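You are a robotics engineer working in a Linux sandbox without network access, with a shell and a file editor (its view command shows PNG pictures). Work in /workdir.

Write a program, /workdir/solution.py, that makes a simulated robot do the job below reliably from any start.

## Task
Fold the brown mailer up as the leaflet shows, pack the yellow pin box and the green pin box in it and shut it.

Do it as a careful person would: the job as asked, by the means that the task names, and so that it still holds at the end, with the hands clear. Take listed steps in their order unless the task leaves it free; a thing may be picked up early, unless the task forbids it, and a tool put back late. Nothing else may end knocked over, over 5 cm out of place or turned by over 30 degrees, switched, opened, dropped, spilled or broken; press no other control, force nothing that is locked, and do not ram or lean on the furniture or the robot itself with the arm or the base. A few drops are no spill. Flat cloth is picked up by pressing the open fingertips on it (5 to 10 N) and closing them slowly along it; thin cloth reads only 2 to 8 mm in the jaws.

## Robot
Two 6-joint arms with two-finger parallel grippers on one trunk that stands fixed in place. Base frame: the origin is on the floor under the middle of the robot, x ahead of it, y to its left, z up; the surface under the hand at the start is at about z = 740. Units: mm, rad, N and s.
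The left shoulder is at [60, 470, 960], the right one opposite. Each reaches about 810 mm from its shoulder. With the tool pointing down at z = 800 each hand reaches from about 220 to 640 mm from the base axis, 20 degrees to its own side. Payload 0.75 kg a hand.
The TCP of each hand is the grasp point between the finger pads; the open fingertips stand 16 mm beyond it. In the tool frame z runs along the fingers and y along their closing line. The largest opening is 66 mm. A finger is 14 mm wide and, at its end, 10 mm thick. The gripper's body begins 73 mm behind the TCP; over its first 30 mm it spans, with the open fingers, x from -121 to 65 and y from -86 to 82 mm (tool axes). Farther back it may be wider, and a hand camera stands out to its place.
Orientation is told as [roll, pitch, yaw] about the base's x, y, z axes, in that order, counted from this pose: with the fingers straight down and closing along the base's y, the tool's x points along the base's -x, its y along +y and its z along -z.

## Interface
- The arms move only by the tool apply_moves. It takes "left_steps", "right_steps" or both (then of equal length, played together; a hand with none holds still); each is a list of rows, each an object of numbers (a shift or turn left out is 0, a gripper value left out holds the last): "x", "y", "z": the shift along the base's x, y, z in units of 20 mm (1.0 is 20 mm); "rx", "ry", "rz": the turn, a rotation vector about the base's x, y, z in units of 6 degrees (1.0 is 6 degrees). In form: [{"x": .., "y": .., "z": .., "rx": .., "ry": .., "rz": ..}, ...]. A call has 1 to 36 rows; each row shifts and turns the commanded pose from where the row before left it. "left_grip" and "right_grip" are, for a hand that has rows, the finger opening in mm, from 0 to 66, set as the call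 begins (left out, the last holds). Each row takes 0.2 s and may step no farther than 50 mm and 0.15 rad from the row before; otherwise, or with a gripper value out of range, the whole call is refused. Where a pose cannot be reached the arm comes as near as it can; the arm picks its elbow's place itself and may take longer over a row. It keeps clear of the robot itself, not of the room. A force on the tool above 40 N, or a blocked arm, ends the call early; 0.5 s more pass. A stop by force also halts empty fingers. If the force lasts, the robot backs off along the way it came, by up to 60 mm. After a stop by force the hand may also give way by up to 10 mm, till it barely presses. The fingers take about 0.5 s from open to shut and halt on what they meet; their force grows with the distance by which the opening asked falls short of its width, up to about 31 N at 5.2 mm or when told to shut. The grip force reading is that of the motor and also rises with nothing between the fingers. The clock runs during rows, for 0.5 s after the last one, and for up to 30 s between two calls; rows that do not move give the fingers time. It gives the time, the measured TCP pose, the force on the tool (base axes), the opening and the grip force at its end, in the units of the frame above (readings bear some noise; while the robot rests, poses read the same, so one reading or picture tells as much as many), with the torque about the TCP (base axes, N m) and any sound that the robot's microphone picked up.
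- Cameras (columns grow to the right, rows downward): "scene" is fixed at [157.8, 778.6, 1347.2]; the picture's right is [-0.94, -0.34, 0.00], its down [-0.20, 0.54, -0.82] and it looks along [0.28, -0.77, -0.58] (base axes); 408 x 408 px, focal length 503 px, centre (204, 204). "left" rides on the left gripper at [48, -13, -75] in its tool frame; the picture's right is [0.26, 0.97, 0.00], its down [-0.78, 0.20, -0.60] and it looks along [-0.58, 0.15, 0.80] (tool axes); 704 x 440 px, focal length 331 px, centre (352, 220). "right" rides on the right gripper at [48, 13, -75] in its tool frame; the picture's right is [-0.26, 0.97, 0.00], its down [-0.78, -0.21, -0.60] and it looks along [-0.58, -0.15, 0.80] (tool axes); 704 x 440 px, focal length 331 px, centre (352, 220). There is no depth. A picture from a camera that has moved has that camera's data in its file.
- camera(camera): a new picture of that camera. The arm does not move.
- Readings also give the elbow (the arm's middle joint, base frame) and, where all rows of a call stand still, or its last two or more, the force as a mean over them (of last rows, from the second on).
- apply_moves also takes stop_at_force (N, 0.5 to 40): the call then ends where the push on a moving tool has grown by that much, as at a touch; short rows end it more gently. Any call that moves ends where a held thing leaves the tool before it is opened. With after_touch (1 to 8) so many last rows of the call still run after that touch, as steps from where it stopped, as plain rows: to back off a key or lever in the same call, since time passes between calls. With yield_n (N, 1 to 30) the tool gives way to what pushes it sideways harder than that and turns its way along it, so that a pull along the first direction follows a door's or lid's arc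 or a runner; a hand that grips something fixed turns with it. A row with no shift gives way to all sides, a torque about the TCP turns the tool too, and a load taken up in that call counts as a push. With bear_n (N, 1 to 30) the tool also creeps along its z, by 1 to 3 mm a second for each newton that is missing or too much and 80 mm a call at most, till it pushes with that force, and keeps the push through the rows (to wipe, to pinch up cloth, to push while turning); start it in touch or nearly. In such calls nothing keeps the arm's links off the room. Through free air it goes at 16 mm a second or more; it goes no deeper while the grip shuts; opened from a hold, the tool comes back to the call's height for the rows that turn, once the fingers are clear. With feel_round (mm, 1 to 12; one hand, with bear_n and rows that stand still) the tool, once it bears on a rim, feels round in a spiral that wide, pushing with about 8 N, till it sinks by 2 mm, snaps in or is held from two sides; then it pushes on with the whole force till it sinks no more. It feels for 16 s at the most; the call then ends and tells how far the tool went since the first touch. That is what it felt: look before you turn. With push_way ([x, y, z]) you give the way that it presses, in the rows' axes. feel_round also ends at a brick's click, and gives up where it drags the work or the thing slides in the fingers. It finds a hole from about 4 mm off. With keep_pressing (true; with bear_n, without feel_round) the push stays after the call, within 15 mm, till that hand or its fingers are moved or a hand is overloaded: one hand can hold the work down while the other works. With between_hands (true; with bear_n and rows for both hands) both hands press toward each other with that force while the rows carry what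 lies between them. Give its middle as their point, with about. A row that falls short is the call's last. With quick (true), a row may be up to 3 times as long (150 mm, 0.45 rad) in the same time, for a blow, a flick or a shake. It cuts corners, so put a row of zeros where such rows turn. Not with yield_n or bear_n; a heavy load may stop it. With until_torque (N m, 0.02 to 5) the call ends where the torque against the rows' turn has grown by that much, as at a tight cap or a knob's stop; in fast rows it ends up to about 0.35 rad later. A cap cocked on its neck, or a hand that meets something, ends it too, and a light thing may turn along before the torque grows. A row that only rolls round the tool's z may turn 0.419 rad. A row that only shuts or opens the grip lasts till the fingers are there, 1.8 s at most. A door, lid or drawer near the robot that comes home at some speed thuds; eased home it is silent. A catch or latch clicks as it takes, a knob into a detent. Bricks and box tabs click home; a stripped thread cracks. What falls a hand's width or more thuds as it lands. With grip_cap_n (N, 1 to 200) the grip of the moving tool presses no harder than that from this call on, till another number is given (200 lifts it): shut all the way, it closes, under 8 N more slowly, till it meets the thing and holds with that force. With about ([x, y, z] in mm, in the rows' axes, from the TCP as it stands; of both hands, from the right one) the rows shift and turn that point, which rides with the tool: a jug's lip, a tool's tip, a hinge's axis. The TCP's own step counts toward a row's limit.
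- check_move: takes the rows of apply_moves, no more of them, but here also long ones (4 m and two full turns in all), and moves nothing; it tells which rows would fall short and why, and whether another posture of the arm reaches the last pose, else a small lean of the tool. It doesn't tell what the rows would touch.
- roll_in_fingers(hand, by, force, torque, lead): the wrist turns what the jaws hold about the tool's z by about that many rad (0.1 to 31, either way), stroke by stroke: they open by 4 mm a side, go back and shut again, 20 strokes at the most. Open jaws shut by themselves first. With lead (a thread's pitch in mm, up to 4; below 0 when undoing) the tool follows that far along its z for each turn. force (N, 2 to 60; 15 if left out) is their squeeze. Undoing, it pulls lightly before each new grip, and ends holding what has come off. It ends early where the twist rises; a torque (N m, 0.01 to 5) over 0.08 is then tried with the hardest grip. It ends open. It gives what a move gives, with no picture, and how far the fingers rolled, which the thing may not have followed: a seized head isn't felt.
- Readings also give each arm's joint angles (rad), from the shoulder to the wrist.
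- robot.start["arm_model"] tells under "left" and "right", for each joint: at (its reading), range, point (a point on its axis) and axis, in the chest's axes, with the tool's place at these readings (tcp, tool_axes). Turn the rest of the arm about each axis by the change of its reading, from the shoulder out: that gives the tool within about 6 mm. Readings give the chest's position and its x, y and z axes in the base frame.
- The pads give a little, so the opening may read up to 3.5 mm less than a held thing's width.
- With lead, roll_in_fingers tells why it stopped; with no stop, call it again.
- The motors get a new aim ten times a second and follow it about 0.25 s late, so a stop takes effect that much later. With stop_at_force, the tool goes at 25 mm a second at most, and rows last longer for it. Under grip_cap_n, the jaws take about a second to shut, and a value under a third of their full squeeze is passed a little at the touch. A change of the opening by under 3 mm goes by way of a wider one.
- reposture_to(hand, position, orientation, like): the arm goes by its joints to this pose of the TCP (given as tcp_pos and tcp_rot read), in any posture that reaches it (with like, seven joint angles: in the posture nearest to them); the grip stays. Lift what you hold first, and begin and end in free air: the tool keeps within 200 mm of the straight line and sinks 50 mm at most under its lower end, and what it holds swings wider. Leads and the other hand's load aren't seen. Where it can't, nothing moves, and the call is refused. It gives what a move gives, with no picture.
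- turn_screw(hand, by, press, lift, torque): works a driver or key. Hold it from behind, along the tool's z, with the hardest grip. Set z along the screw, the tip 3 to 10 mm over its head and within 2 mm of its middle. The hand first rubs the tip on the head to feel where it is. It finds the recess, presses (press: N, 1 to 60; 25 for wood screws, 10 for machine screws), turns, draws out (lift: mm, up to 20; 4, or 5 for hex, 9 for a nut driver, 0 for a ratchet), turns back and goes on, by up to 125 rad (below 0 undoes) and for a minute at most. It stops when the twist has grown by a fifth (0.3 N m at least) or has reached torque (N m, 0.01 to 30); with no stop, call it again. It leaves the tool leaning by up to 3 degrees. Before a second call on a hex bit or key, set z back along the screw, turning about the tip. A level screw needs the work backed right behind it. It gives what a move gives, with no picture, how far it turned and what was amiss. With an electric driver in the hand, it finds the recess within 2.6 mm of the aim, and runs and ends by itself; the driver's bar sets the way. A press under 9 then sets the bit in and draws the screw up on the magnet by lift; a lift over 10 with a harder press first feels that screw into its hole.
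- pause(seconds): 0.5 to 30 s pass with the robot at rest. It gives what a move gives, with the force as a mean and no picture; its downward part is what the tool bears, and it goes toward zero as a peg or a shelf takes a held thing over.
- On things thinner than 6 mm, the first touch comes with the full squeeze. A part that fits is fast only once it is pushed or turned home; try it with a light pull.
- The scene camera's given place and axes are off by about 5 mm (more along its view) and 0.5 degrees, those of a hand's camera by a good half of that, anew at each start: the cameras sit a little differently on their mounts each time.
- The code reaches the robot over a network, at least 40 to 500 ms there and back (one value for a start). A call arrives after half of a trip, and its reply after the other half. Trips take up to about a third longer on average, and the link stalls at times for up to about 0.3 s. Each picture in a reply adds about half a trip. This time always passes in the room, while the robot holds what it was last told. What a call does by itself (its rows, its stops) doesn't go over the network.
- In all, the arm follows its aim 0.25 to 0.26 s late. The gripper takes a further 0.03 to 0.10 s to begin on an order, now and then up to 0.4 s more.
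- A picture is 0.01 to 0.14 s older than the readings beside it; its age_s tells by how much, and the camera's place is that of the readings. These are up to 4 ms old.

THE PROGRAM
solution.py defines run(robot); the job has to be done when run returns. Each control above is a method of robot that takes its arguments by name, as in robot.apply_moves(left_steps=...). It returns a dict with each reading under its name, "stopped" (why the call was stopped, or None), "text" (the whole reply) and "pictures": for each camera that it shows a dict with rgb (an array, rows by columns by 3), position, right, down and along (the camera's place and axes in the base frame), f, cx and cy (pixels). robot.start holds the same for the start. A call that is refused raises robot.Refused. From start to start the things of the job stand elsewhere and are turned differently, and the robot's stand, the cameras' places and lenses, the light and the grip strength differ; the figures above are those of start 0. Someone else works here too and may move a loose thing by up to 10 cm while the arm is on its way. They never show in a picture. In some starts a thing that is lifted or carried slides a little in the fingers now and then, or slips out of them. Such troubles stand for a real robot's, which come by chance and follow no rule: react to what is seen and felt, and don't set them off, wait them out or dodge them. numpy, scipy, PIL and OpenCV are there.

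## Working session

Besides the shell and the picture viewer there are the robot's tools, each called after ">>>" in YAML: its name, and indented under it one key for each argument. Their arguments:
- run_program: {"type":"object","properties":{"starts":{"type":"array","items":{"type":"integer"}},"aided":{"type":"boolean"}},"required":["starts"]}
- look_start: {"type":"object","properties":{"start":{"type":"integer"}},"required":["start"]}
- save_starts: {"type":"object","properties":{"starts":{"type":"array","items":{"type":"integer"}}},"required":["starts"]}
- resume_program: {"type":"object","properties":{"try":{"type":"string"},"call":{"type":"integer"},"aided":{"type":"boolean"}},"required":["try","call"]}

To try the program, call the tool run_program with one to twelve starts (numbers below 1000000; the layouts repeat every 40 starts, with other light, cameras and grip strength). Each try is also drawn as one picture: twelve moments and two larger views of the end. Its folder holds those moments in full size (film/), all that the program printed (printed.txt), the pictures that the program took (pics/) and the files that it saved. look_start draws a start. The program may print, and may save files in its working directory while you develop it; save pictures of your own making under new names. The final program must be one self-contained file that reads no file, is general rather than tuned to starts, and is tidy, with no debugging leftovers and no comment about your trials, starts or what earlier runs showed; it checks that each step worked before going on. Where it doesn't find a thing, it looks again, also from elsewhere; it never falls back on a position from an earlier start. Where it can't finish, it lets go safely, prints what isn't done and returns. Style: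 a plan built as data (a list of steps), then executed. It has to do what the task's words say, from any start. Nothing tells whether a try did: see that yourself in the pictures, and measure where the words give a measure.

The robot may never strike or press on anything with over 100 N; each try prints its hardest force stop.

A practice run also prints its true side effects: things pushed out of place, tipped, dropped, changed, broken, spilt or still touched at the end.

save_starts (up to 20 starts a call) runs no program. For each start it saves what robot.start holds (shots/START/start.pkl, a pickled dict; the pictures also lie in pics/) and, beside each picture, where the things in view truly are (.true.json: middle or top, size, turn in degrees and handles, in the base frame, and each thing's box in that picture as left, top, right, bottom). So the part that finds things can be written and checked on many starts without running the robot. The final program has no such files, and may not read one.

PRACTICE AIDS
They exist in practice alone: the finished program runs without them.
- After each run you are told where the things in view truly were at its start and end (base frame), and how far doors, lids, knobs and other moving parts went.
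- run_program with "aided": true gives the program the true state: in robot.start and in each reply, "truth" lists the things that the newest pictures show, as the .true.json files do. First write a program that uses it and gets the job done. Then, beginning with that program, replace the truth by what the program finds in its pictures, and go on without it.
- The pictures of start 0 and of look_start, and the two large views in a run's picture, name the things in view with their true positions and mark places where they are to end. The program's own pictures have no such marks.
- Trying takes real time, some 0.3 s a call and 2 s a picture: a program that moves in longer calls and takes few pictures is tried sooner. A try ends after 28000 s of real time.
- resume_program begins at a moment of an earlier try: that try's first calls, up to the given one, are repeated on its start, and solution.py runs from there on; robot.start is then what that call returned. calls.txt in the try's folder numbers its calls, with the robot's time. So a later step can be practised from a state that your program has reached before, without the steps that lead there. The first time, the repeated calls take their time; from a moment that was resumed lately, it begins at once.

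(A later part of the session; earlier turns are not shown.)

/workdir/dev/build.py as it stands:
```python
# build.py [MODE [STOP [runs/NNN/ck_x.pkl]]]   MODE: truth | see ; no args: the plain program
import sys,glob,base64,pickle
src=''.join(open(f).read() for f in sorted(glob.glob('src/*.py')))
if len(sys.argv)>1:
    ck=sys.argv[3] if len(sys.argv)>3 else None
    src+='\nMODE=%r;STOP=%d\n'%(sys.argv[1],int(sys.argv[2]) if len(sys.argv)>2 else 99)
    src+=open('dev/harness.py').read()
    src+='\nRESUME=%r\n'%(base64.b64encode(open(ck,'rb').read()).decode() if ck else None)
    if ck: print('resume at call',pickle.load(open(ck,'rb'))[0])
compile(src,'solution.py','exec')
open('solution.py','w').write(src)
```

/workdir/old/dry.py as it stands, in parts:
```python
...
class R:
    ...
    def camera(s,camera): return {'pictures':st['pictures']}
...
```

View /workdir/runs/077_start203/film.png

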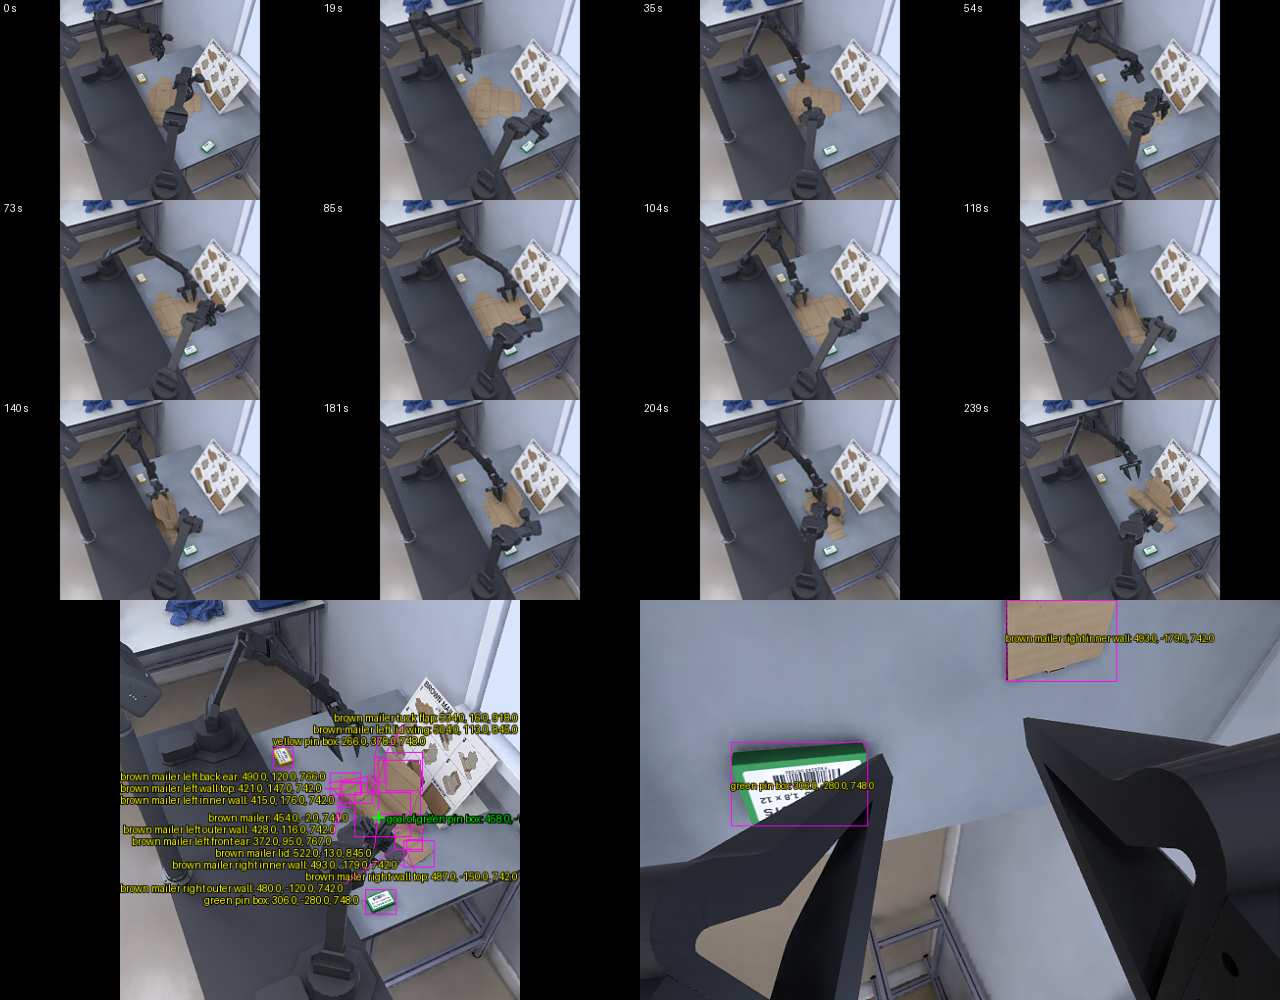

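View /workdir/runs/077_start207/film.png

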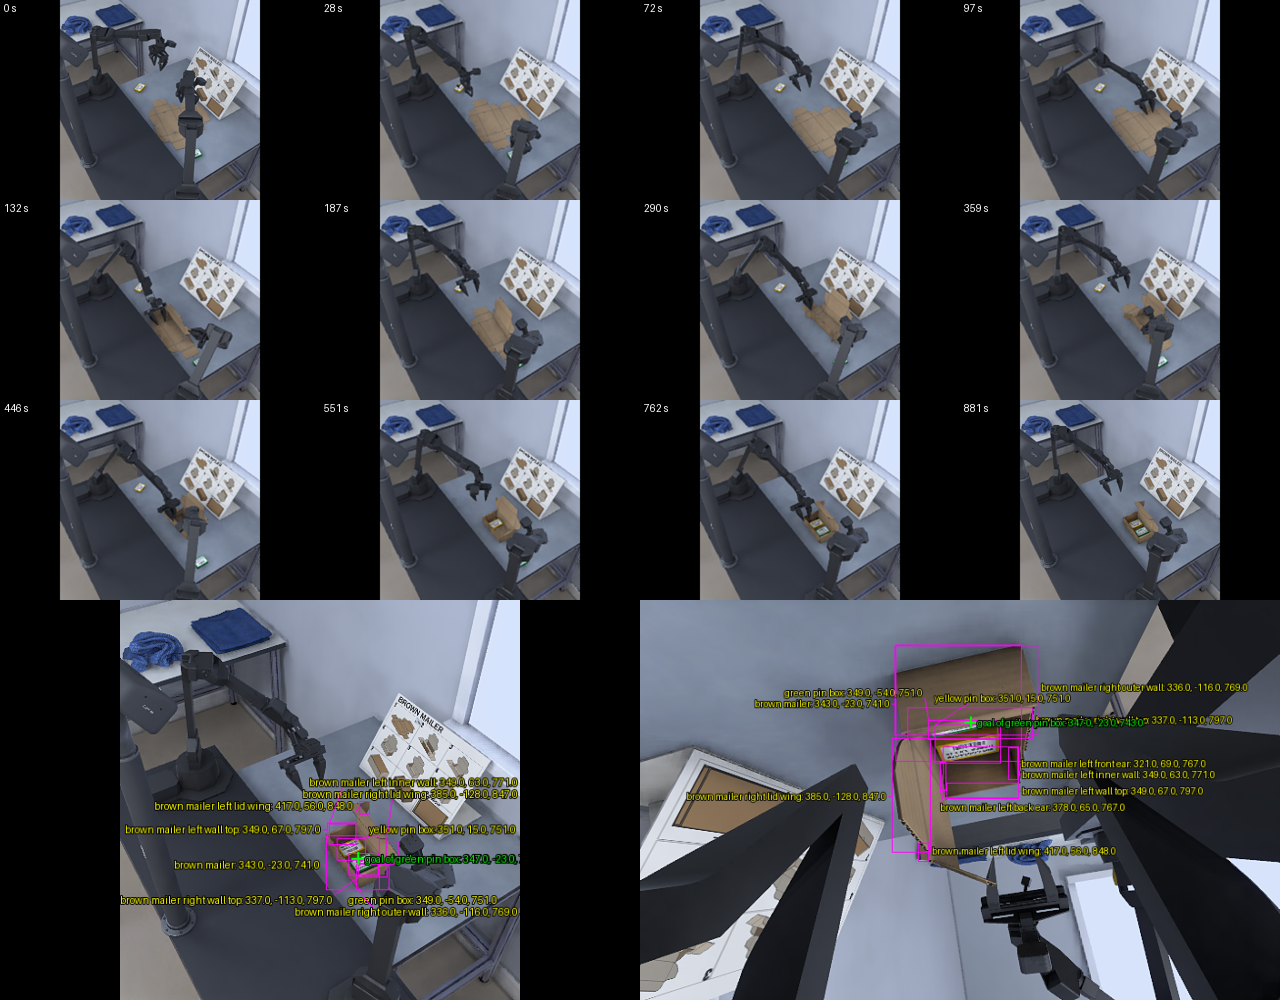

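```bash
cd /workdir && python dev/build.py see && cat src/a_kin.py
```

```text
"""Folds a flat mailer blank into a box, packs two pin boxes in it and shuts it.

PLAN, at the end of this file, lists the steps. A jointed model of the mailer is fitted to the hand cameras' pictures
after each of them, and a step is taken up again until it is seen to be done. Lengths are in mm and forces in N;
angles are in degrees, except for the arms' joints and in rotation vectors.
"""

import re
from collections import namedtuple
from contextlib import suppress
from functools import lru_cache, partial
from itertools import chain, product

import cv2
import numpy as np
from scipy import ndimage
from scipy.spatial.transform import Rotation

HANDS = ("left", "right")
CAMERAS = ("scene", *HANDS)
SIDE = {"left": 1, "right": -1}
OTHER = {"left": "right", "right": "left"}
DOWN = np.diag([-1.0, 1.0, -1.0])   # tool axes with the fingers straight down
TIP = np.array([0.0, 0.0, 15.0])    # middle between the fingertips' ends, in the tool frame
JOINTS = [0, 1, 3, 4, 5, 6]         # the readings list a seventh joint that never moves
UP = np.array([0.0, 0.0, 1.0])


class Trouble(Exception):
    """A step cannot be carried out, or did not work."""


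# ------------------------------------------------------------------ geometry

def vec(*values):
    return np.array(values, float)


def unit(v):
    return np.asarray(v, float) / np.linalg.norm(v)


def skew(a):
    return np.array([[0, -a[2], a[1]], [a[2], 0, -a[0]], [-a[1], a[0], 0]], float)


def turn(rotvec):
    return cv2.Rodrigues(np.asarray(rotvec, float))[0]


def rotvec(rot):
    return Rotation.from_matrix(rot).as_rotvec()


def rot_x(deg):
    return turn([np.radians(deg), 0, 0])


def rot_y(deg):
    return turn([0, np.radians(deg), 0])


def rot_z(deg):
    return turn([0, 0, np.radians(deg)])


def orthonormal(m):
    u, _, v = np.linalg.svd(m)
    return u @ v


def frame(rot=None, pos=(0, 0, 0)):
    """A 4 x 4 pose."""
    t = np.eye(4)
    if rot is not None:
        t[:3, :3] = rot
    t[:3, 3] = pos
    return t


def inverse(t):
    return frame(t[:3, :3].T, -t[:3, :3].T @ t[:3, 3])


def apply(t, points):
    return np.asarray(points, float) @ t[:3, :3].T + t[:3, 3]


def gap(a, b):
    """The shift and the rotation vector that lead from pose a to pose b."""
    return np.r_[b[:3, 3] - a[:3, 3], rotvec(b[:3, :3] @ a[:3, :3].T)]


def moved(t, step):
    return frame(turn(step[3:]) @ t[:3, :3], t[:3, 3] + step[:3])


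def heading(t):
    return np.degrees(np.arctan2(t[1, 0], t[0, 0]))


def cosd(deg):
    return np.cos(np.radians(deg))


def sind(deg):
    return np.sin(np.radians(deg))


# ------------------------------------------------------------------ one arm

class Arm:
    """Kinematics of one arm, its reading errors, and the commands that cancel its friction and sag.

    All poses are those of the point between the fingertips' ends, with the tool's axes.
    """

    MASSES = ((1, 0.79, 1, 2, 0.7), (2, 0.32, 2, 4, 0.35), (3, 0.41, 2, 4, 0.85), (4, 0.72, 4, 5, 0.9))
    STIFFNESS = np.array([220, 260, 600, 55, 220, 40]) * 1000.0    # N mm per rad
    LOADED = np.array([0, 0.27, 0.4, 0, 0, 0])      # growth of each joint's friction per N m that it bears
    LOWER = np.array([-3.0, -1.75, 0.2, -3.0, -1.78, -3.0])
    UPPER = np.array([3.0, 1.18, 3.05, 3.0, 2.15, 3.0])

    def __init__(self, start, hand):
        model = start["arm_model"][hand]
        chest = frame(np.array(start["chest axes"]).T, start["chest position"])
        self.hand = hand
        self.home = np.array(model["at"])[JOINTS]
        self.points = apply(chest, np.array(model["point"])[JOINTS])
        self.axes = np.array([unit(chest[:3, :3] @ model["axis"][j]) for j in JOINTS])
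        self.tool = chest @ frame(orthonormal(np.array(model["tool_axes"]).T), model["tcp"]) @ frame(pos=TIP)
        self.offset = np.zeros(6)       # true minus read joint angles
        self.mount = np.eye(4)          # correction of the hand camera's pose in the tool frame
        self.read(start)
        self.goal = self.q.copy()       # where the joints were last meant to be
        self.aim = self.forward(self.q)[0]      # the sum of all rows sent so far
        self.slip = np.zeros(6)         # which way each joint's friction is loaded, -1 to 1
        self.push = np.zeros(3)         # the force that the fingertips are to put on what they touch
        self.last = self.aim, np.zeros(6)       # pose and error after the last move through free air
        # Servo model, learnt on the way: offset of the aim (6), friction band (6), sag per N m (6).
        self.servo = np.r_[0, 0, 9, np.radians([-0.85 * SIDE[hand], -0.7, 0]),
                           np.radians([0.12, 0.44, 0.24, 0.22, 0.25, 0.15]), np.radians([0, 0.2, 0.07, 0.3, 0.6, 0])]
        self.aim_doubt = np.r_[3, 3, 5, np.radians([0.5, 0.5, 0.3])] ** 2
        self.servo_cov = np.diag(np.r_[self.aim_doubt, np.radians([0.04, 0.09, 0.07, 0.06, 0.06, 0.06]) ** 2,
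                                       np.radians([0, 0.05, 0.05, 0.3, 0.3, 0]) ** 2])

    def forward(self, q):
        """Pose, Jacobian and the joints' places for joint angles q."""
        rot, pos = np.eye(3), np.zeros(3)
        points, axes = np.empty((6, 3)), np.empty((6, 3))
        for j in range(6):
            points[j], axes[j] = rot @ self.points[j] + pos, rot @ self.axes[j]
            rot = rot @ turn(self.axes[j] * (q[j] - self.home[j]))
            pos = points[j] - rot @ self.points[j]
        pose = frame(rot, pos) @ self.tool
        return pose, np.vstack([np.cross(axes, pose[:3, 3] - points).T, axes.T]), points

    def solve(self, pose, seed):
        """Joint angles near the seed that give the pose, or None."""
        q = np.array(seed, float)
        for _ in range(40):
            now, jac, _ = self.forward(q)
            error = gap(now, pose)
            if abs(error[:3]).max() < 0.05 and abs(error[3:]).max() < 3e-4:
                return q
            step = np.linalg.lstsq(jac, error, rcond=None)[0]
            q += step * min(1.0, 0.35 / abs(step).max())
        return None

    def joints_for(self, pose, seed):
        """The readings at which the hand truly has this pose, or None if it is out of reach."""
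        q = self.solve(pose, seed + self.offset)
        if q is None or (q - self.offset < self.LOWER).any() or (q - self.offset > self.UPPER).any():
            return None
        return q - self.offset

    def read(self, reply):
        rot = Rotation.from_euler("xyz", reply[self.hand + "_tcp_rot"]).as_matrix() @ DOWN
        self.read_pose = frame(rot, reply[self.hand + "_tcp_pos"]) @ frame(pos=TIP)
        coarse = np.array(reply[self.hand + "_joint angles"])[JOINTS]
        fine = self.solve(self.read_pose, coarse)
        self.q = coarse if fine is None else fine
        self.opening = reply[self.hand + "_grip_width"]

    @property
    def pose(self):
        """Where the hand truly is."""
        return self.forward(self.q + self.offset)[0]

    @property
    def goal_pose(self):
        return self.forward(self.goal + self.offset)[0]

    def _loads(self, q):
        """Pose, Jacobian, the arm's weight on each joint (N m) and the factor by which its friction has grown."""
        pose, jac, points = self.forward(q)
        load = np.zeros(6)
        for link, mass, a, b, share in self.MASSES:
            arms = points[a] + share * (points[b] - points[a]) - points[:link + 1]
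            load[:link + 1] += (np.cross(arms, [0, 0, -0.00981 * mass]) * jac[3:, :link + 1].T).sum(1)
        return pose, jac, load, 1 + self.LOADED * abs(load - self.push @ jac[:3] / 1000)

    def _lead_terms(self, q):
        """How far the aim must lead the joints at q, as a linear map of the servo model."""
        pose, jac, load, friction = self._loads(q)
        carried = np.eye(6)
        carried[3:, 3:] = pose[:3, :3] @ self.tool[:3, :3].T
        return pose, np.c_[-carried, jac * self.slip * friction, -jac * load], jac

    def rows_for(self, path):
        """Rows that take the joints along the path."""
        rows = []
        tcp = frame(pos=-TIP)
        for q in path:
            self.slip = np.clip(self.slip + (q - self.goal) / 0.0006, -1, 1)
            self.goal = q
            pose, terms, jac = self._lead_terms(q)
            aim = moved(pose, terms @ self.servo + jac @ (self.push @ jac[:3] / self.STIFFNESS))
            step = gap(self.aim @ tcp, aim @ tcp)
            step *= min(1.0, 49 / max(np.linalg.norm(step[:3]), 1e-9), 0.148 / max(np.linalg.norm(step[3:]), 1e-9))
            self.aim = moved(self.aim @ tcp, step) @ frame(pos=TIP)
            rows.append(dict(zip(("x", "y", "z", "rx", "ry", "rz"),
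                                 map(float, np.r_[step[:3] / 20, np.degrees(step[3:]) / 6]))))
        return rows

    def learn(self, before):
        """Update the servo model after a move through free air."""
        pose, terms, _ = self._lead_terms(self.q)
        sliding = (self.q - before) * self.slip > 0.002
        surprise = gap(pose, self.aim) - terms @ self.servo
        # The same large error at two places far apart is no obstacle: the controller has moved its aim.
        jumped = (np.linalg.norm((pose - self.last[0])[:3, 3]) > 40
                  and np.linalg.norm(surprise[:3]) > 8 + np.linalg.norm((surprise - self.last[1])[:3]))
        self.last = pose, surprise
        self.servo_cov[:6, :6] += np.diag(self.aim_doubt) * (50 if jumped else 0.01)
        noise = np.diag(np.r_[0.8, 0.8, 0.8, 0.003, 0.003, 0.003] ** 2)
        doubt = terms[:, 6:12] * self.servo[6:12] * np.where(sliding, 0.2, 1.2)
        noise += doubt @ doubt.T
        spread = terms @ self.servo_cov @ terms.T + noise
        spread *= max(1.0, surprise @ np.linalg.solve(spread, surprise) / 12)
        gain = self.servo_cov @ terms.T @ np.linalg.inv(spread)
        self.servo += gain @ surprise
        self.servo_cov -= gain @ terms @ self.servo_cov

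    def lose_aim(self):
        """The controller has set its aim so that the arm stays where it stands."""
        self.goal, self.slip = self.q.copy(), np.zeros(6)
        self.servo[:6] = 0
        pose, terms, _ = self._lead_terms(self.q)
        self.aim = moved(pose, 0.85 * terms @ self.servo)
        self.servo_cov[:6], self.servo_cov[:, :6] = 0, 0
        self.servo_cov[:6, :6] = np.diag(self.aim_doubt) * 20
```

>>> run_program:
  starts: [203,207]
  aided: true

```text
start 203: the program ran to its end; ended at 704 s after 399 calls; force stops 0; side effects: none; picture: runs/078_start203/film.png
truly, at the start (base frame, mm): brown mailer middle [325.0, 134.0, 741.0], turned -120.0 degrees; yellow pin box middle [266.0, 378.0, 748.0], turned 89.0 degrees; brown mailer inside top [329.0, 132.0, 743.0], turned -120.0 degrees; green pin box middle [414.0, -302.0, 748.0], turned -163.0 degrees; brown mailer left front ear middle [313.0, 270.0, 741.0], turned to -0.0 degrees (shut 90.0, open 0.0); brown mailer left wall top middle [400.0, 266.0, 741.0], turned to -0.0 degrees (shut 90.0, open 0.0); brown mailer left inner wall middle [415.0, 292.0, 741.0], turned to -0.0 degrees (shut 90.0, open 0.0); brown mailer left outer wall middle [385.0, 240.0, 741.0], turned to -0.0 degrees (shut 90.0, open 0.0); brown mailer right back ear middle [337.0, -2.0, 741.0], turned to 0.0 degrees (shut 90.0, open 0.0); brown mailer right lid wing middle [411.0, -32.0, 741.0], turned to 0.0 degrees (shut 90.0, open 0.0); brown mailer left back ear middle [448.0, 194.0, 741.0], turned to 0.0 degrees (shut 90.0, open 0.0); brown mailer right inner wall middle [235.0, -24.0, 741.0], turned to -0.0 degrees (shut 90.0, open 0.0); brown mailer right wall top middle [250.0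, 2.0, 741.0], turned to -0.0 degrees (shut 90.0, open 0.0); brown mailer front wall middle [257.0, 173.0, 741.0], turned to 0.0 degrees (shut 90.0, open 0.0); brown mailer right outer wall middle [265.0, 29.0, 741.0], turned to -0.0 degrees (shut 90.0, open 0.0); brown mailer lid middle [461.0, 57.0, 741.0], turned to -0.0 degrees (shut 90.0, open 0.0)
truly, at the end (base frame, mm): brown mailer middle [341.0, -24.0, 741.0], turned -87.0 degrees; brown mailer right wall top middle [345.0, -115.0, 797.0], turned to 80.3 degrees (shut 90.0, open 0.0); brown mailer left wall top middle [336.0, 66.0, 797.0], turned to 79.9 degrees (shut 90.0, open 0.0); brown mailer right outer wall middle [346.0, -118.0, 769.0], turned to 89.6 degrees (shut 90.0, open 0.0); brown mailer left outer wall middle [336.0, 69.0, 769.0], turned to 89.6 degrees (shut 90.0, open 0.0); brown mailer right inner wall middle [345.0, -111.0, 771.0], turned to 98.9 degrees (shut 90.0, open 0.0); brown mailer left inner wall middle [336.0, 62.0, 771.0], turned to 99.3 degrees (shut 90.0, open 0.0); brown mailer lid middle [341.0, -24.0, 794.0], turned to 91.2 degrees (shut 90.0, open 0.0); brown mailer front wall middle [289.0, -27.0, 769.0], turned to 89.0 degrees (shut 90.0, open 0.0); brown mailer tuck flap middle [292.0, -27.0, 768.0], turned to 88.3 degrees (shut 90.0, open 0.0); brown mailer back wall middle [392.0, -22.0, 769.0], turned to 91.4 degrees (shut 90.0, open 0.0); leaflet middle [707.0, 78.0, 873.0], turned -92.0 degrees
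truly, parts that move: brown mailer left front ear turns from 90 (shut) to 0 (open) degrees: -0 at the start, -42.8 to 172 on the way, 89.4 at the end; brown mailer left wall top turns from 90 (shut) to 0 (open) degrees: -0 at the start, -0 to 99.3 on the way, 79.9 at the end; brown mailer left inner wall turns from 90 (shut) to 0 (open) degrees: -0 at the start, -0 to 113 on the way, 99.3 at the end; brown mailer left outer wall turns from 90 (shut) to 0 (open) degrees: -0 at the start, -0.1 to 90.5 on the way, 89.6 at the end; brown mailer right back ear turns from 90 (shut) to 0 (open) degrees: 0 at the start, -31.2 to 172 on the way, 89.5 at the end; brown mailer right lid wing turns from 90 (shut) to 0 (open) degrees: 0 at the start, -33.6 to 172 on the way, 99.4 at the end; brown mailer left back ear turns from 90 (shut) to 0 (open) degrees: 0 at the start, -31.2 to 172 on the way, 89.5 at the end; brown mailer right inner wall turns from 90 (shut) to 0 (open) degrees: -0 at the start, -0 to 113.3 on the way, 98.9 at the end
DONE

start 207: the program ran to its end; ended at 783 s after 416 calls; force stops 0; side effects: none; picture: runs/078_start207/film.png
truly, at the start (base frame, mm): brown mailer middle [337.0, 56.0, 741.0], turned -102.0 degrees; yellow pin box middle [333.0, 425.0, 748.0], turned 28.0 degrees; brown mailer inside top [341.0, 55.0, 743.0], turned -102.0 degrees; green pin box middle [318.0, -219.0, 748.0], turned -9.0 degrees; brown mailer right outer wall middle [312.0, -62.0, 741.0], turned to -0.0 degrees (shut 90.0, open 0.0); brown mailer right back ear middle [389.0, -70.0, 741.0], turned to 0.0 degrees (shut 90.0, open 0.0); brown mailer right wall top middle [305.0, -92.0, 741.0], turned to -0.0 degrees (shut 90.0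, open 0.0); brown mailer right inner wall middle [299.0, -122.0, 741.0], turned to -0.0 degrees (shut 90.0, open 0.0); brown mailer right front ear middle [238.0, -37.0, 741.0], turned to -0.0 degrees (shut 90.0, open 0.0); brown mailer right lid wing middle [469.0, -77.0, 741.0], turned to 0.0 degrees (shut 90.0, open 0.0); brown mailer back wall middle [415.0, 39.0, 741.0], turned to -0.0 degrees (shut 90.0, open 0.0); brown mailer front wall middle [260.0, 73.0, 741.0], turned to 0.0 degrees (shut 90.0, open 0.0); brown mailer lid middle [490.0, 23.0, 741.0], turned to -0.0 degrees (shut 90.0, open 0.0); brown mailer left wall top middle [369.0, 204.0, 741.0], turned to -0.0 degrees (shut 90.0, open 0.0); brown mailer left inner wall middle [375.0, 234.0, 741.0], turned to -0.0 degrees (shut 90.0, open 0.0); brown mailer left outer wall middle [363.0, 174.0, 741.0], turned to -0.0 degrees (shut 90.0, open 0.0)
truly, at the end (base frame, mm): brown mailer middle [344.0, -17.0, 741.0], turned -85.0 degrees; brown mailer left wall top middle [337.0, 73.0, 797.0], turned to 80.0 degrees (shut 90.0, open 0.0); brown mailer right wall top middle [351.0, -107.0, 797.0], turned to 78.9 degrees (shut 90.0, open 0.0); brown mailer left outer wall middle [337.0, 76.0, 769.0], turned to 89.6 degrees (shut 90.0, open 0.0); brown mailer right outer wall middle [351.0, -110.0, 769.0], turned to 89.6 degrees (shut 90.0, open 0.0); brown mailer left inner wall middle [337.0, 69.0, 771.0], turned to 99.1 degrees (shut 90.0, open 0.0); brown mailer right inner wall middle [351.0, -103.0, 771.0], turned to 100.2 degrees (shut 90.0, open 0.0); brown mailer lid middle [344.0, -17.0, 794.0], turned to 91.2 degrees (shut 90.0, open 0.0); brown mailer front wall middle [292.0, -21.0, 769.0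], turned to 89.0 degrees (shut 90.0, open 0.0); brown mailer tuck flap middle [295.0, -21.0, 768.0], turned to 88.3 degrees (shut 90.0, open 0.0); brown mailer back wall middle [395.0, -13.0, 769.0], turned to 91.4 degrees (shut 90.0, open 0.0); leaflet middle [701.0, 111.0, 873.0], turned -89.0 degrees
truly, parts that move: brown mailer right outer wall turns from 90 (shut) to 0 (open) degrees: -0 at the start, -0.1 to 90.6 on the way, 89.6 at the end; brown mailer right back ear turns from 90 (shut) to 0 (open) degrees: 0 at the start, -32.6 to 172 on the way, 89.5 at the end; brown mailer right wall top turns from 90 (shut) to 0 (open) degrees: -0 at the start, -0 to 98.6 on the way, 78.9 at the end; brown mailer right inner wall turns from 90 (shut) to 0 (open) degrees: -0 at the start, -0 to 114.8 on the way, 100.2 at the end; brown mailer right front ear turns from 90 (shut) to 0 (open) degrees: -0 at the start, -56.2 to 172 on the way, 89.4 at the end; brown mailer right lid wing turns from 90 (shut) to 0 (open) degrees: 0 at the start, -31.8 to 172 on the way, 100.2 at the end; brown mailer back wall turns from 90 (shut) to 0 (open) degrees: -0 at the start, -0 to 148.7 on the way, 91.4 at the end; brown mailer front wall turns from 90 (shut) to 0 (open) degrees: 0 at the start, 0 to 154 on the way, 89 at the end
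DONE
```

```bash
cd /workdir && ls runs/077_start207/pics | grep png | tr '\n' ' '; echo; grep -n "camera\|pause" runs/077_start207/calls.txt | awk '{printf "%s:%s ", $1,$2}' | sed 's/[0-9]*:\([0-9]*:\)/\1/g'; echo; grep "^[0-9]* [a-zA-Z]\|==" runs/078_start207/log.txt | cut -c1-60; ls dev
```

```text
000_left.png 000_right.png 000_scene.png 002_left.png 003_right.png 006_left.png 007_right.png 009_left.png 010_right.png 013_left.png 014_right.png 017_right.png 030_right.png 038_left.png 039_right.png 042_left.png 043_right.png 045_left.png 046_right.png 049_left.png 050_right.png 052_left.png 053_right.png 056_left.png 057_right.png 062_right.png 074_right.png 077_left.png 078_right.png 083_right.png 099_right.png 114_left.png 115_right.png 122_left.png 124_right.png 128_right.png 141_right.png 157_left.png 158_right.png 165_left.png 166_right.png 175_left.png 186_left.png 187_right.png 192_right.png 203_left.png 204_right.png 210_left.png 222_left.png 223_right.png 230_right.png 242_left.png 243_right.png 247_right.png 274_left.png 275_right.png 279_left.png 302_left.png 303_right.png 308_right.png 314_left.png 315_right.png 317_left.png 329_left.png 333_left.png 334_right.png 336_right.png 348_right.png 351_left.png 352_right.png 357_right.png 369_left.png 370_right.png 374_right.png 379_left.png 380_right.png 386_left.png 397_left.png 398_right.png 403_left.png 409_left.png 410_right.png 415_left.png 426_left.png 427_right.png 432_left.png 437_left.png 438_right.png 443_left.png 454_left.png 455_right.png 460_right.png 465_left.png 466_right.png 471_left.png 482_left.png 483_right.png 488_right.png 493_left.png 494_right.png 499_left.png 510_left.png 511_right.png 516_right.png 521_left.png 522_right.png 527_left.png 538_left.png 539_right.png 
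2:2.6 3:3.0 5:6.4 6:6.8 8:9.5 9:9.8 11:13.3 12:13.6 14:22.6 25:38.0 31:50.4 32:50.7 34:55.8 35:56.2 37:59.8 38:60.1 40:62.7 41:63.3 43:66.8 44:67.2 46:72.6 47:72.9 51:78.6 60:96.8 63:101.2 64:101.6 68:107.6 75:131.9 80:140.5 89:177.2 93:186.4 94:186.7 100:197.0 101:197.3 105:202.9 116:228.3 125:273.4 130:286.3 131:286.7 137:295.9 138:296.3 146:308.0 156:327.0 157:327.4 162:335.5 172:355.3 173:355.7 178:362.6 189:381.9 190:382.3 197:391.3 208:411.5 209:411.9 213:417.9 238:463.0 239:463.4 243:469.1 264:507.9 265:508.2 270:515.2 275:522.7 276:523.1 278:527.6 290:548.1 293:553.7 294:554.1 296:559.4 307:584.0 310:589.6 311:590.1 316:597.2 327:629.7 328:630.1 332:636.2 337:643.0 338:643.4 343:650.5 354:670.3 355:670.7 360:682.5 365:689.8 366:690.1 371:697.2 382:716.7 383:717.1 387:723.3 392:730.4 393:730.8 398:738.2 409:757.7 410:758.0 414:764.4 419:770.4 420:770.8 425:778.0 436:798.0 437:798.4 441:804.9 446:811.0 447:811.4 452:818.5 463:838.3 464:838.6 468:844.9 473:851.5 474:851.9 479:859.1 490:879.2 491:879.5 
2 reen pin box aside #24 t36 x1  M=(337,56,741)/-12/0
3 the blank straight #46 t70 x1  M=(329,-15,742)/0/0
4 d the back wall up #93 t184 x1 ?B=88 ?L=-5 lbe=-18 rbe=-16
6 e left back ear in #151 t319 x1 ?F=92 ?B=87 lfe=-38 rfe=-3
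9 right front ear in #201 t402 x1 ?F=91 ?B=86 ?L=-2 lfe=92 r
10 right side wall in #231 t453 x1 ?F=91 ?B=87 lfe=91 rfe=90
12 the yellow pin box #290 t551 x1 ?F=90 ?B=91 lfe=90 rfe=90
== #292 green pin err (-30,-16) -1
== #296 TROUBLE the right hand has missed the green pin box 
== 13  the green pin box #326 t616 x2 ?F=90 ?B=91 lfe=90 rfe
14 bend the tuck flap #344 t657 x1 ?F=90 ?B=89 ?L=-2 ?T=58 l
15 bend the left wing #362 t687 x1 ?F=90 ?B=87 ?L=-3 ?T=58 l
16 end the right wing #380 t717 x1 ?F=86 ?B=85 ?L=-2 ?T=58 l
17 front wall upright #389 t729 x1 ?F=89 ?B=85 ?L=-2 ?T=58 l
== 18 tuck the lid in #406 t765 x1 F=89 B=91 L=91 T=88 ?lfe=
== 19 press the lid home #416 t781 x1 F=89 B=91 L=91 T=88 ?l
V.pkl
base.py
br.sh
build.py
cal1.pkl
cal1.py
cal2.py
cal3.py
cal4.py
dry.py
evalm.py
feas.pkl
feas.py
fing.py
fing2.py
fing3.py
flap.py
fr.py
fr2.py
geo.py
grip_view.py
hack1.py
harness.py
kin.py
last.sh
layout.py
layout2.py
lg.sh
m.png
m0.png
m12.png
m24.png
m36.png
mont.py
mont2.py
ortho.png
plot.py
pre.py
reach.py
rec.py
rect.py
s.png
s2.png
shape.py
sheet.py
shelf.py
stiff.py
sw.py
t_cal.py
t_fw.py
vis0.py
```

```bash
cd /workdir && python - <<'E'
from PIL import Image, ImageDraw
d='runs/077_start207/pics/'
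names=['302_left','303_right','351_left','352_right','357_right','369_left','370_right','374_right','379_left','380_right','397_left','398_right']
W,H=469,293
im=Image.new('RGB',(W*3,H*4))
for k,n in enumerate(names):
    p=Image.open(d+n+'.png').convert('RGB').resize((W,H)); ImageDraw.Draw(p).text((4,4),n,fill=(255,255,0)); im.paste(p,((k%3)*W,(k//3)*H))
im.save('/tmp/m207.png')
E
ls runs/077_start207/pics | grep -v png | tail -3
```

```text
527_left.json
538_left.json
539_right.json
```

View /tmp/m207.png

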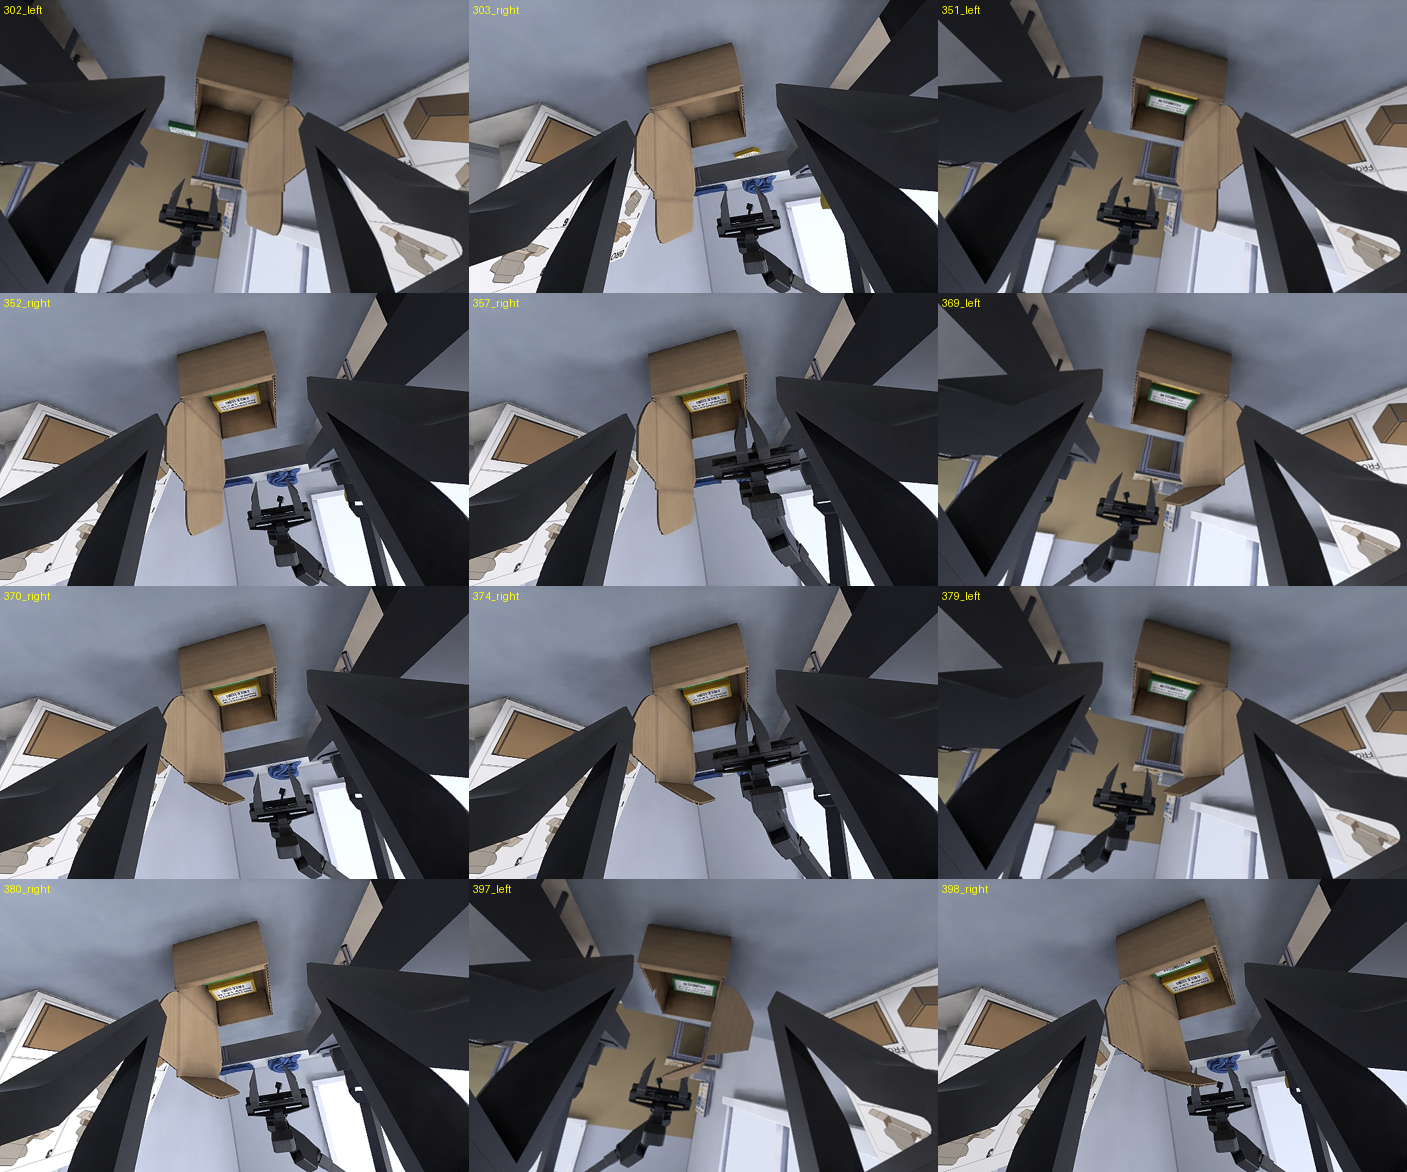

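```bash
cd /workdir && sed -n 338,356p runs/077_start207/calls.txt; cat > dev/probe.py <<'E'
def run(robot):
    r = robot.start
    for k in ("left_tcp_pos","left_tcp_rot","left_force","left_grip_width","right_tcp_pos","right_tcp_rot","right_force","right_grip_width","stopped"):
        print(k, r.get(k), end="; ")
    print()
    T = {}
    for c in ("scene","left","right"):
        for t in robot.camera(camera=c).get("truth", []): T[t["name"]] = t
    m = T.get("brown mailer"); print("M", m and (m["centre"], m["yaw"] + 90, m["tilt"]))
    print({n[13:]: round(t["now"]) for n, t in T.items() if "now" in t})
E
cp dev/probe.py solution.py; grep -n "bend_wing\|hold_front" runs/078_start207/log.txt | sed -E 's/\??(lfe|rfe|lbe|rbe|lo|ro|lt|rt|li|ri)=[0-9]+ //g' | tail -32 | head -16 | cut -c1-170
```

```text
338 643.4 s camera
339 646.4 s apply_moves
340 648.0 s apply_moves
341 649.1 s apply_moves
342 650.3 s apply_moves
343 650.5 s camera
344 652.7 s apply_moves
345 654.3 s apply_moves
346 658.2 s apply_moves
347 659.4 s apply_moves
348 661.0 s apply_moves
349 662.5 s apply_moves
350 664.7 s apply_moves
351 666.2 s apply_moves
352 668.6 s apply_moves
353 670.0 s apply_moves
354 670.3 s camera
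355 670.7 s camera
356 678.6 s apply_moves
222:#234 hold_front:1140 R(-52,-48,37) e(0,0,-1) F(10,11,-9) w34 | F=91 B=87 lw=-6 rw=2 M=(396,-20,741)/-1/0
223:#235 hold_front:1141 R(-52,-48,37) e(-1,0,-1) F(11,11,-4) w2 | F=91 B=87 lw=-6 rw=2 M=(395,-20,742)/-1/0
253:#263 hold_front:1139 L(-52,59,61) e(-3,1,-1) F(-8,9,4) w34 | F=90 B=91 lw=-6 rw=2 M=(396,-20,741)/-1/0
254:#264 hold_front:1140 L(-51,48,37) e(0,0,-1) F(-6,10,6) w34 | F=90 B=91 lw=-6 rw=2 M=(396,-20,741)/-1/0
255:#265 hold_front:1141 L(-51,47,37) e(1,-1,-1) F(-9,9,6) w2 | F=90 B=91 lw=-6 rw=2 M=(393,-21,742)/-1/0
314:#327 hold_front:1139 L(-49,58,63) e(1,0,1) F(-7,10,6) w34 | F=90 B=91 lw=-6 rw=2 M=(353,-16,741)/1/0
315:#328 hold_front:1140 L(-52,48,38) e(0,0,0) F(-6,10,6) w34 | F=90 B=91 lw=-6 rw=2 M=(353,-16,741)/1/0
316:#329 hold_front:1141 L(-52,47,38) e(0,-1,0) F(-7,10,6) w2 | F=90 B=91 lw=-6 rw=2 M=(350,-17,742)/1/0
317:#330 hold_front:1143 L(-51,46,38) e(0,-2,0) F(7,-10,9) w2 | F=90 B=91 lw=-6 rw=2 M=(349,-18,742)/0/0
332:#345 hold_front:1139 R(-51,-58,63) e(0,0,1) F(-8,-9,5) w34 | F=90 B=89 L=-2 T=58 lw=-6 rw=-5 M=(349,-17,741)/0/0
333:#346 hold_front:1140 R(-51,-49,38) e(0,-1,-0) F(-8,-10,6) w34 | F=90 B=89 L=-2 ?T=58 lw=-6 rw=-5 M=(349,-17,741)/0/0
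334:#347 hold_front:1141 R(-51,-47,38) e(0,1,-0) F(-5,-9,8) w2 | F=90 B=89 L=-2 ?T=58 lw=-6 rw=-5 M=(349,-16,742)/0/0
335:#348 hold_front:1143 R(-51,-47,38) e(0,1,-0) F(-2,-1,11) w2 | F=90 B=89 L=-2 ?T=58 lw=-6 rw=-5 M=(349,-16,742)/0/0
337:#350 bend_wing:1511 L(98,159,111) e(-2,-1,0) F(-11,6,3) w44 | F=90 B=89 L=-2 ?T=58 lw=-6 rw=-5 M=(349,-16,741)/0/0
338:#351 bend_wing:1512 L(100,110,96) e(0,0,-0) F(-11,9,6) w44 | F=90 B=89 ?L=-2 ?T=58 lw=-7 ?rw=-5 M=(349,-16,741)/0/0
339:#352 bend_wing:1514 L(54,62,105) e(1,0,-3) F(-11,11,4) w44 | F=90 ?B=89 L=-6 T=58 lw=138 ?rw=-5 M=(350,-16,742)/0/0
```

>>> resume_program:
  try: "077_start207"
  call: 344
  aided: true

```text
start 207: the program ran to its end; ended at 651 s after 3 calls; force stops 1, the hardest at 40 N; side effects: pin mailer left side is still touched; picture: runs/079_start207/film.png
truly, at the start (base frame, mm): brown mailer middle [337.0, 56.0, 741.0], turned -102.0 degrees; yellow pin box middle [333.0, 425.0, 748.0], turned 28.0 degrees; brown mailer inside top [341.0, 55.0, 743.0], turned -102.0 degrees; green pin box middle [318.0, -219.0, 748.0], turned -9.0 degrees; brown mailer right outer wall middle [312.0, -62.0, 741.0], turned to -0.0 degrees (shut 90.0, open 0.0); brown mailer right back ear middle [389.0, -70.0, 741.0], turned to 0.0 degrees (shut 90.0, open 0.0); brown mailer right wall top middle [305.0, -92.0, 741.0], turned to -0.0 degrees (shut 90.0, open 0.0); brown mailer right inner wall middle [299.0, -122.0, 741.0], turned to -0.0 degrees (shut 90.0, open 0.0); brown mailer right front ear middle [238.0, -37.0, 741.0], turned to -0.0 degrees (shut 90.0, open 0.0); brown mailer right lid wing middle [469.0, -77.0, 741.0], turned to 0.0 degrees (shut 90.0, open 0.0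); brown mailer back wall middle [415.0, 39.0, 741.0], turned to -0.0 degrees (shut 90.0, open 0.0); brown mailer front wall middle [260.0, 73.0, 741.0], turned to 0.0 degrees (shut 90.0, open 0.0); brown mailer lid middle [490.0, 23.0, 741.0], turned to -0.0 degrees (shut 90.0, open 0.0); brown mailer left wall top middle [369.0, 204.0, 741.0], turned to -0.0 degrees (shut 90.0, open 0.0); brown mailer left inner wall middle [375.0, 234.0, 741.0], turned to -0.0 degrees (shut 90.0, open 0.0); brown mailer left outer wall middle [363.0, 174.0, 741.0], turned to -0.0 degrees (shut 90.0, open 0.0)
truly, at the end (base frame, mm): brown mailer middle [313.0, -101.0, 756.0], turned -3.0 degrees; yellow pin box middle [333.0, 425.0, 748.0], turned 28.0 degrees; brown mailer inside top [313.0, -97.0, 757.0], turned -3.0 degrees; green pin box middle [356.0, -48.0, 756.0], turned 178.0 degrees; brown mailer front wall middle [311.0, -147.0, 798.0], turned to 79.7 degrees (shut 90.0, open 0.0); brown mailer back wall middle [316.0, -24.0, 745.0], turned to 23.6 degrees (shut 90.0, open 0.0); brown mailer left front ear middle [201.0, -133.0, 796.0], turned to 24.3 degrees (shut 90.0, open 0.0); brown mailer left outer wall middle [192.0, -96.0, 757.0], turned to -0.1 degrees (shut 90.0, open 0.0); brown mailer left back ear middle [204.0, -21.0, 745.0], turned to -1.1 degrees (shut 90.0, open 0.0); brown mailer lid middle [319.0, 50.0, 766.0], turned to 13.4 degrees (shut 90.0, open 0.0); brown mailer right outer wall middle [434.0, -106.0, 757.0], turned to 1.6 degrees (shut 90.0, open 0.0); brown mailer right back ear middle [428.0, -31.0, 749.0], turned to 11.2 degrees (shut 90.0, open 0.0); brown mailer right front ear middle [423.0, -153.0, 797.0], turned to -2.9 degrees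 (shut 90.0, open 0.0); brown mailer left lid wing middle [218.0, 57.0, 761.0], turned to -17.1 degrees (shut 90.0, open 0.0); brown mailer right wall top middle [464.0, -107.0, 758.0], turned to -0.0 degrees (shut 90.0, open 0.0); brown mailer right lid wing middle [421.0, 46.0, 767.0], turned to 1.9 degrees (shut 90.0, open 0.0)
truly, parts that move: brown mailer right outer wall turns from 90 (shut) to 0 (open) degrees: -0 at the start, -0.7 to 5 on the way, 1.6 at the end; brown mailer right back ear turns from 90 (shut) to 0 (open) degrees: 0 at the start, -34.3 to 24.8 on the way, 11.2 at the end; brown mailer right wall top turns from 90 (shut) to 0 (open) degrees: -0 at the start, -1.5 to 0.7 on the way, -0 at the end; brown mailer right inner wall turns from 90 (shut) to 0 (open) degrees: -0 at the start, -1.4 to -0 on the way, -0.2 at the end; brown mailer right front ear turns from 90 (shut) to 0 (open) degrees: -0 at the start, -16.8 to -0 on the way, -2.9 at the end; brown mailer right lid wing turns from 90 (shut) to 0 (open) degrees: 0 at the start, -32.1 to 62.2 on the way, 1.9 at the end; brown mailer back wall turns from 90 (shut) to 0 (open) degrees: -0 at the start, -0 to 149.1 on the way, 23.6 at the end; brown mailer front wall turns from 90 (shut) to 0 (open) degrees: 0 at the start, 0 to 142.3 on the way, 79.7 at the end
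left_tcp_pos [445.4, 135.3, 913.4]; left_tcp_rot [0.139, -0.85, -1.612]; left_force [-12.5, 4.8, 0.8]; left_grip_width 44.2; right_tcp_pos [296.2, -76.9, 790.2]; right_tcp_rot [-0.003, -0.597, 1.557]; right_force [2.1, 0.6, 4.7]; right_grip_width 0.0; stopped None; 
M ([313.0, -101.0, 756.0], 87.0, 17)
{'front wall': 80, 'back wall': 24, 'left front ear': 24, 'left outer wall': 0, 'left back ear': -1, 'lid': 13, 'left wall top': 0, 'right outer wall': 2, 'right back ear': 11, 'left lid wing': -17, 'left inner wall': 0, 'right wall top': 0, 'right front ear': -3, 'right lid wing': 2}
```

```bash
cd /workdir && ls runs/078_start207/pics | grep png | tail -16 | tr '\n' ' '; cat src/d_mailer.py; sed -n 1,400p src/e_sight.py | grep -n "def \|class "
```

```text
389_right.png 394_left.png 407_left.png 408_right.png 413_right.png 426_left.png 427_right.png 431_left.png 435_left.png 436_right.png 453_left.png 454_right.png 461_left.png 462_right.png 463_left.png 464_right.png 

# ------------------------------------------------------------------ the mailer as a jointed model

def crease_table():
    """Each panel's parent, and a point on its crease and the crease's direction in the flat blank."""
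    table = {"front wall": ("base", (-51.5, 0), (0, 1)), "back wall": ("base", (51.5, 0), (0, -1)),
             "lid": ("back wall", (106.3, 0), (0, -1)), "tuck flap": ("lid", (206.1, 0), (0, -1))}
    for hand, side in SIDE.items():
        for name, parent, y in (("front ear", "front wall", 89.8), ("back ear", "back wall", 89.8),
                                ("lid wing", "lid", 82.0), ("outer wall", "base", 93.2),
                                ("wall top", hand + " outer wall", 148.2), ("inner wall", hand + " wall top", 155.2)):
            table[hand + " " + name] = (parent, (0, side * y), (side, 0))
    return table


CREASES = crease_table()


@lru_cache(maxsize=4096)
def hinge(name, angle):
    _, point, axis = CREASES[name]
    rot, point = turn(np.radians(angle) * vec(*axis, 0)), vec(*point, CARD / 2)
    return frame(rot, point - rot @ point)


def panel_pose(name, angles):
    """Takes points of the flat blank to where this panel has them, in the mailer's frame."""
    if name == "base":
        return np.eye(4)
    return panel_pose(CREASES[name][0], angles) @ hinge(name, angles.get(name, 0.0))


def lineage(name):
    """The creases between a panel and the base."""
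    return [] if name == "base" else [name] + lineage(CREASES[name][0])


def panel_table():
    """Each panel's corners in the flat blank."""
    def symmetric(half):
        return half + [(x, -y) for x, y in half[::-1]]

    table = {"base": symmetric([(-51.5, 93.2), (51.5, 93.2)]),
             "front wall": symmetric([(-106.3, 89.8), (-51.5, 89.8)]),
             "back wall": symmetric([(51.5, 89.8), (106.3, 89.8)]),
             "lid": symmetric([(106.3, 82), (206.1, 82)]),
             "tuck flap": symmetric([(206.1, 77.5), (236, 77.5), (244.8, 75), (251.6, 69), (255.8, 60.4)])}
    ear = [(53, 89.8), (53, 134), (56, 137.2), (88.3, 137.2), (103, 112), (104.3, 89.8)]
    sided = {"back ear": ear, "front ear": [(-x, y) for x, y in ear[::-1]],
             "lid wing": [(110, 82), (116.8, 100.7), (129, 112.9), (151.7, 128.1), (184.2, 128.1), (200.1, 82)],
             "outer wall": [(-51.5, 93.2), (-51.5, 148.2), (51.5, 148.2), (51.5, 93.2)],
             "wall top": [(-48.9, 148.2), (-48.6, 155.2), (48.6, 155.2), (48.9, 148.2)],
             "inner wall": [(-48.6, 155.2), (-45.8, 208.1), (45.8, 208.1), (48.6, 155.2)]}
    for name, corners in sided.items():
        table["left " + name] = corners
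        table["right " + name] = [(x, -y) for x, y in corners[::-1]]
    return {name: np.array(corners, float) for name, corners in table.items()}


def slab(corners, height):
    return np.array([(x, y, z) for z in (0, height) for x, y in corners], float)


def rim_samples(corners):
    """Points along a panel's edges on both faces, each with its edge's direction and a direction out of the card."""
    samples = []
    for a, b in zip(corners, np.roll(corners, -1, 0)):
        length, along = np.linalg.norm(b - a), unit(b - a)
        out = vec(along[1], -along[0]) * np.sign((a - corners.mean(0)) @ (along[1], -along[0]))
        samples += [[(*(a + along * s), z), (*along, 0), (*out, np.sign(z - 1))]
                    for s in np.arange(2.5, length - 2, 4) for z in (0, CARD)]
    return np.array(samples)


PANELS = panel_table()
SLABS = {name: slab(corners, CARD) for name, corners in PANELS.items()}
RIMS = {name: rim_samples(corners) for name, corners in PANELS.items()}
8:def slid(pose, x, y, degrees):
13:def climb(score, pose, steps, lever):
27:class Canvas:
30:    def __init__(self, view, colour, shrink):
37:    def cover(self, solids, holes=()):
47:    def score(self, solids, holes=()):
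51:def mailer_solids(box, angles):
55:def search_mailer(views, box, angles, unsure):
59:    def score(pose, folds):
72:def outline_of(canvas, box, angles):
85:def refine_mailer(views, box, angles, unsure):
124:def fit_mailer(views, box, angles, unsure):
130:def table_grid(height, step):
135:def tints_at(view, points):
141:def guess_cast(view):
149:def learn_casts(views, box):
158:def spot_blank(views):
184:def spot_pin(views, name, floor):
190:        def score(pose):
210:def spot_edge(views, box):
```

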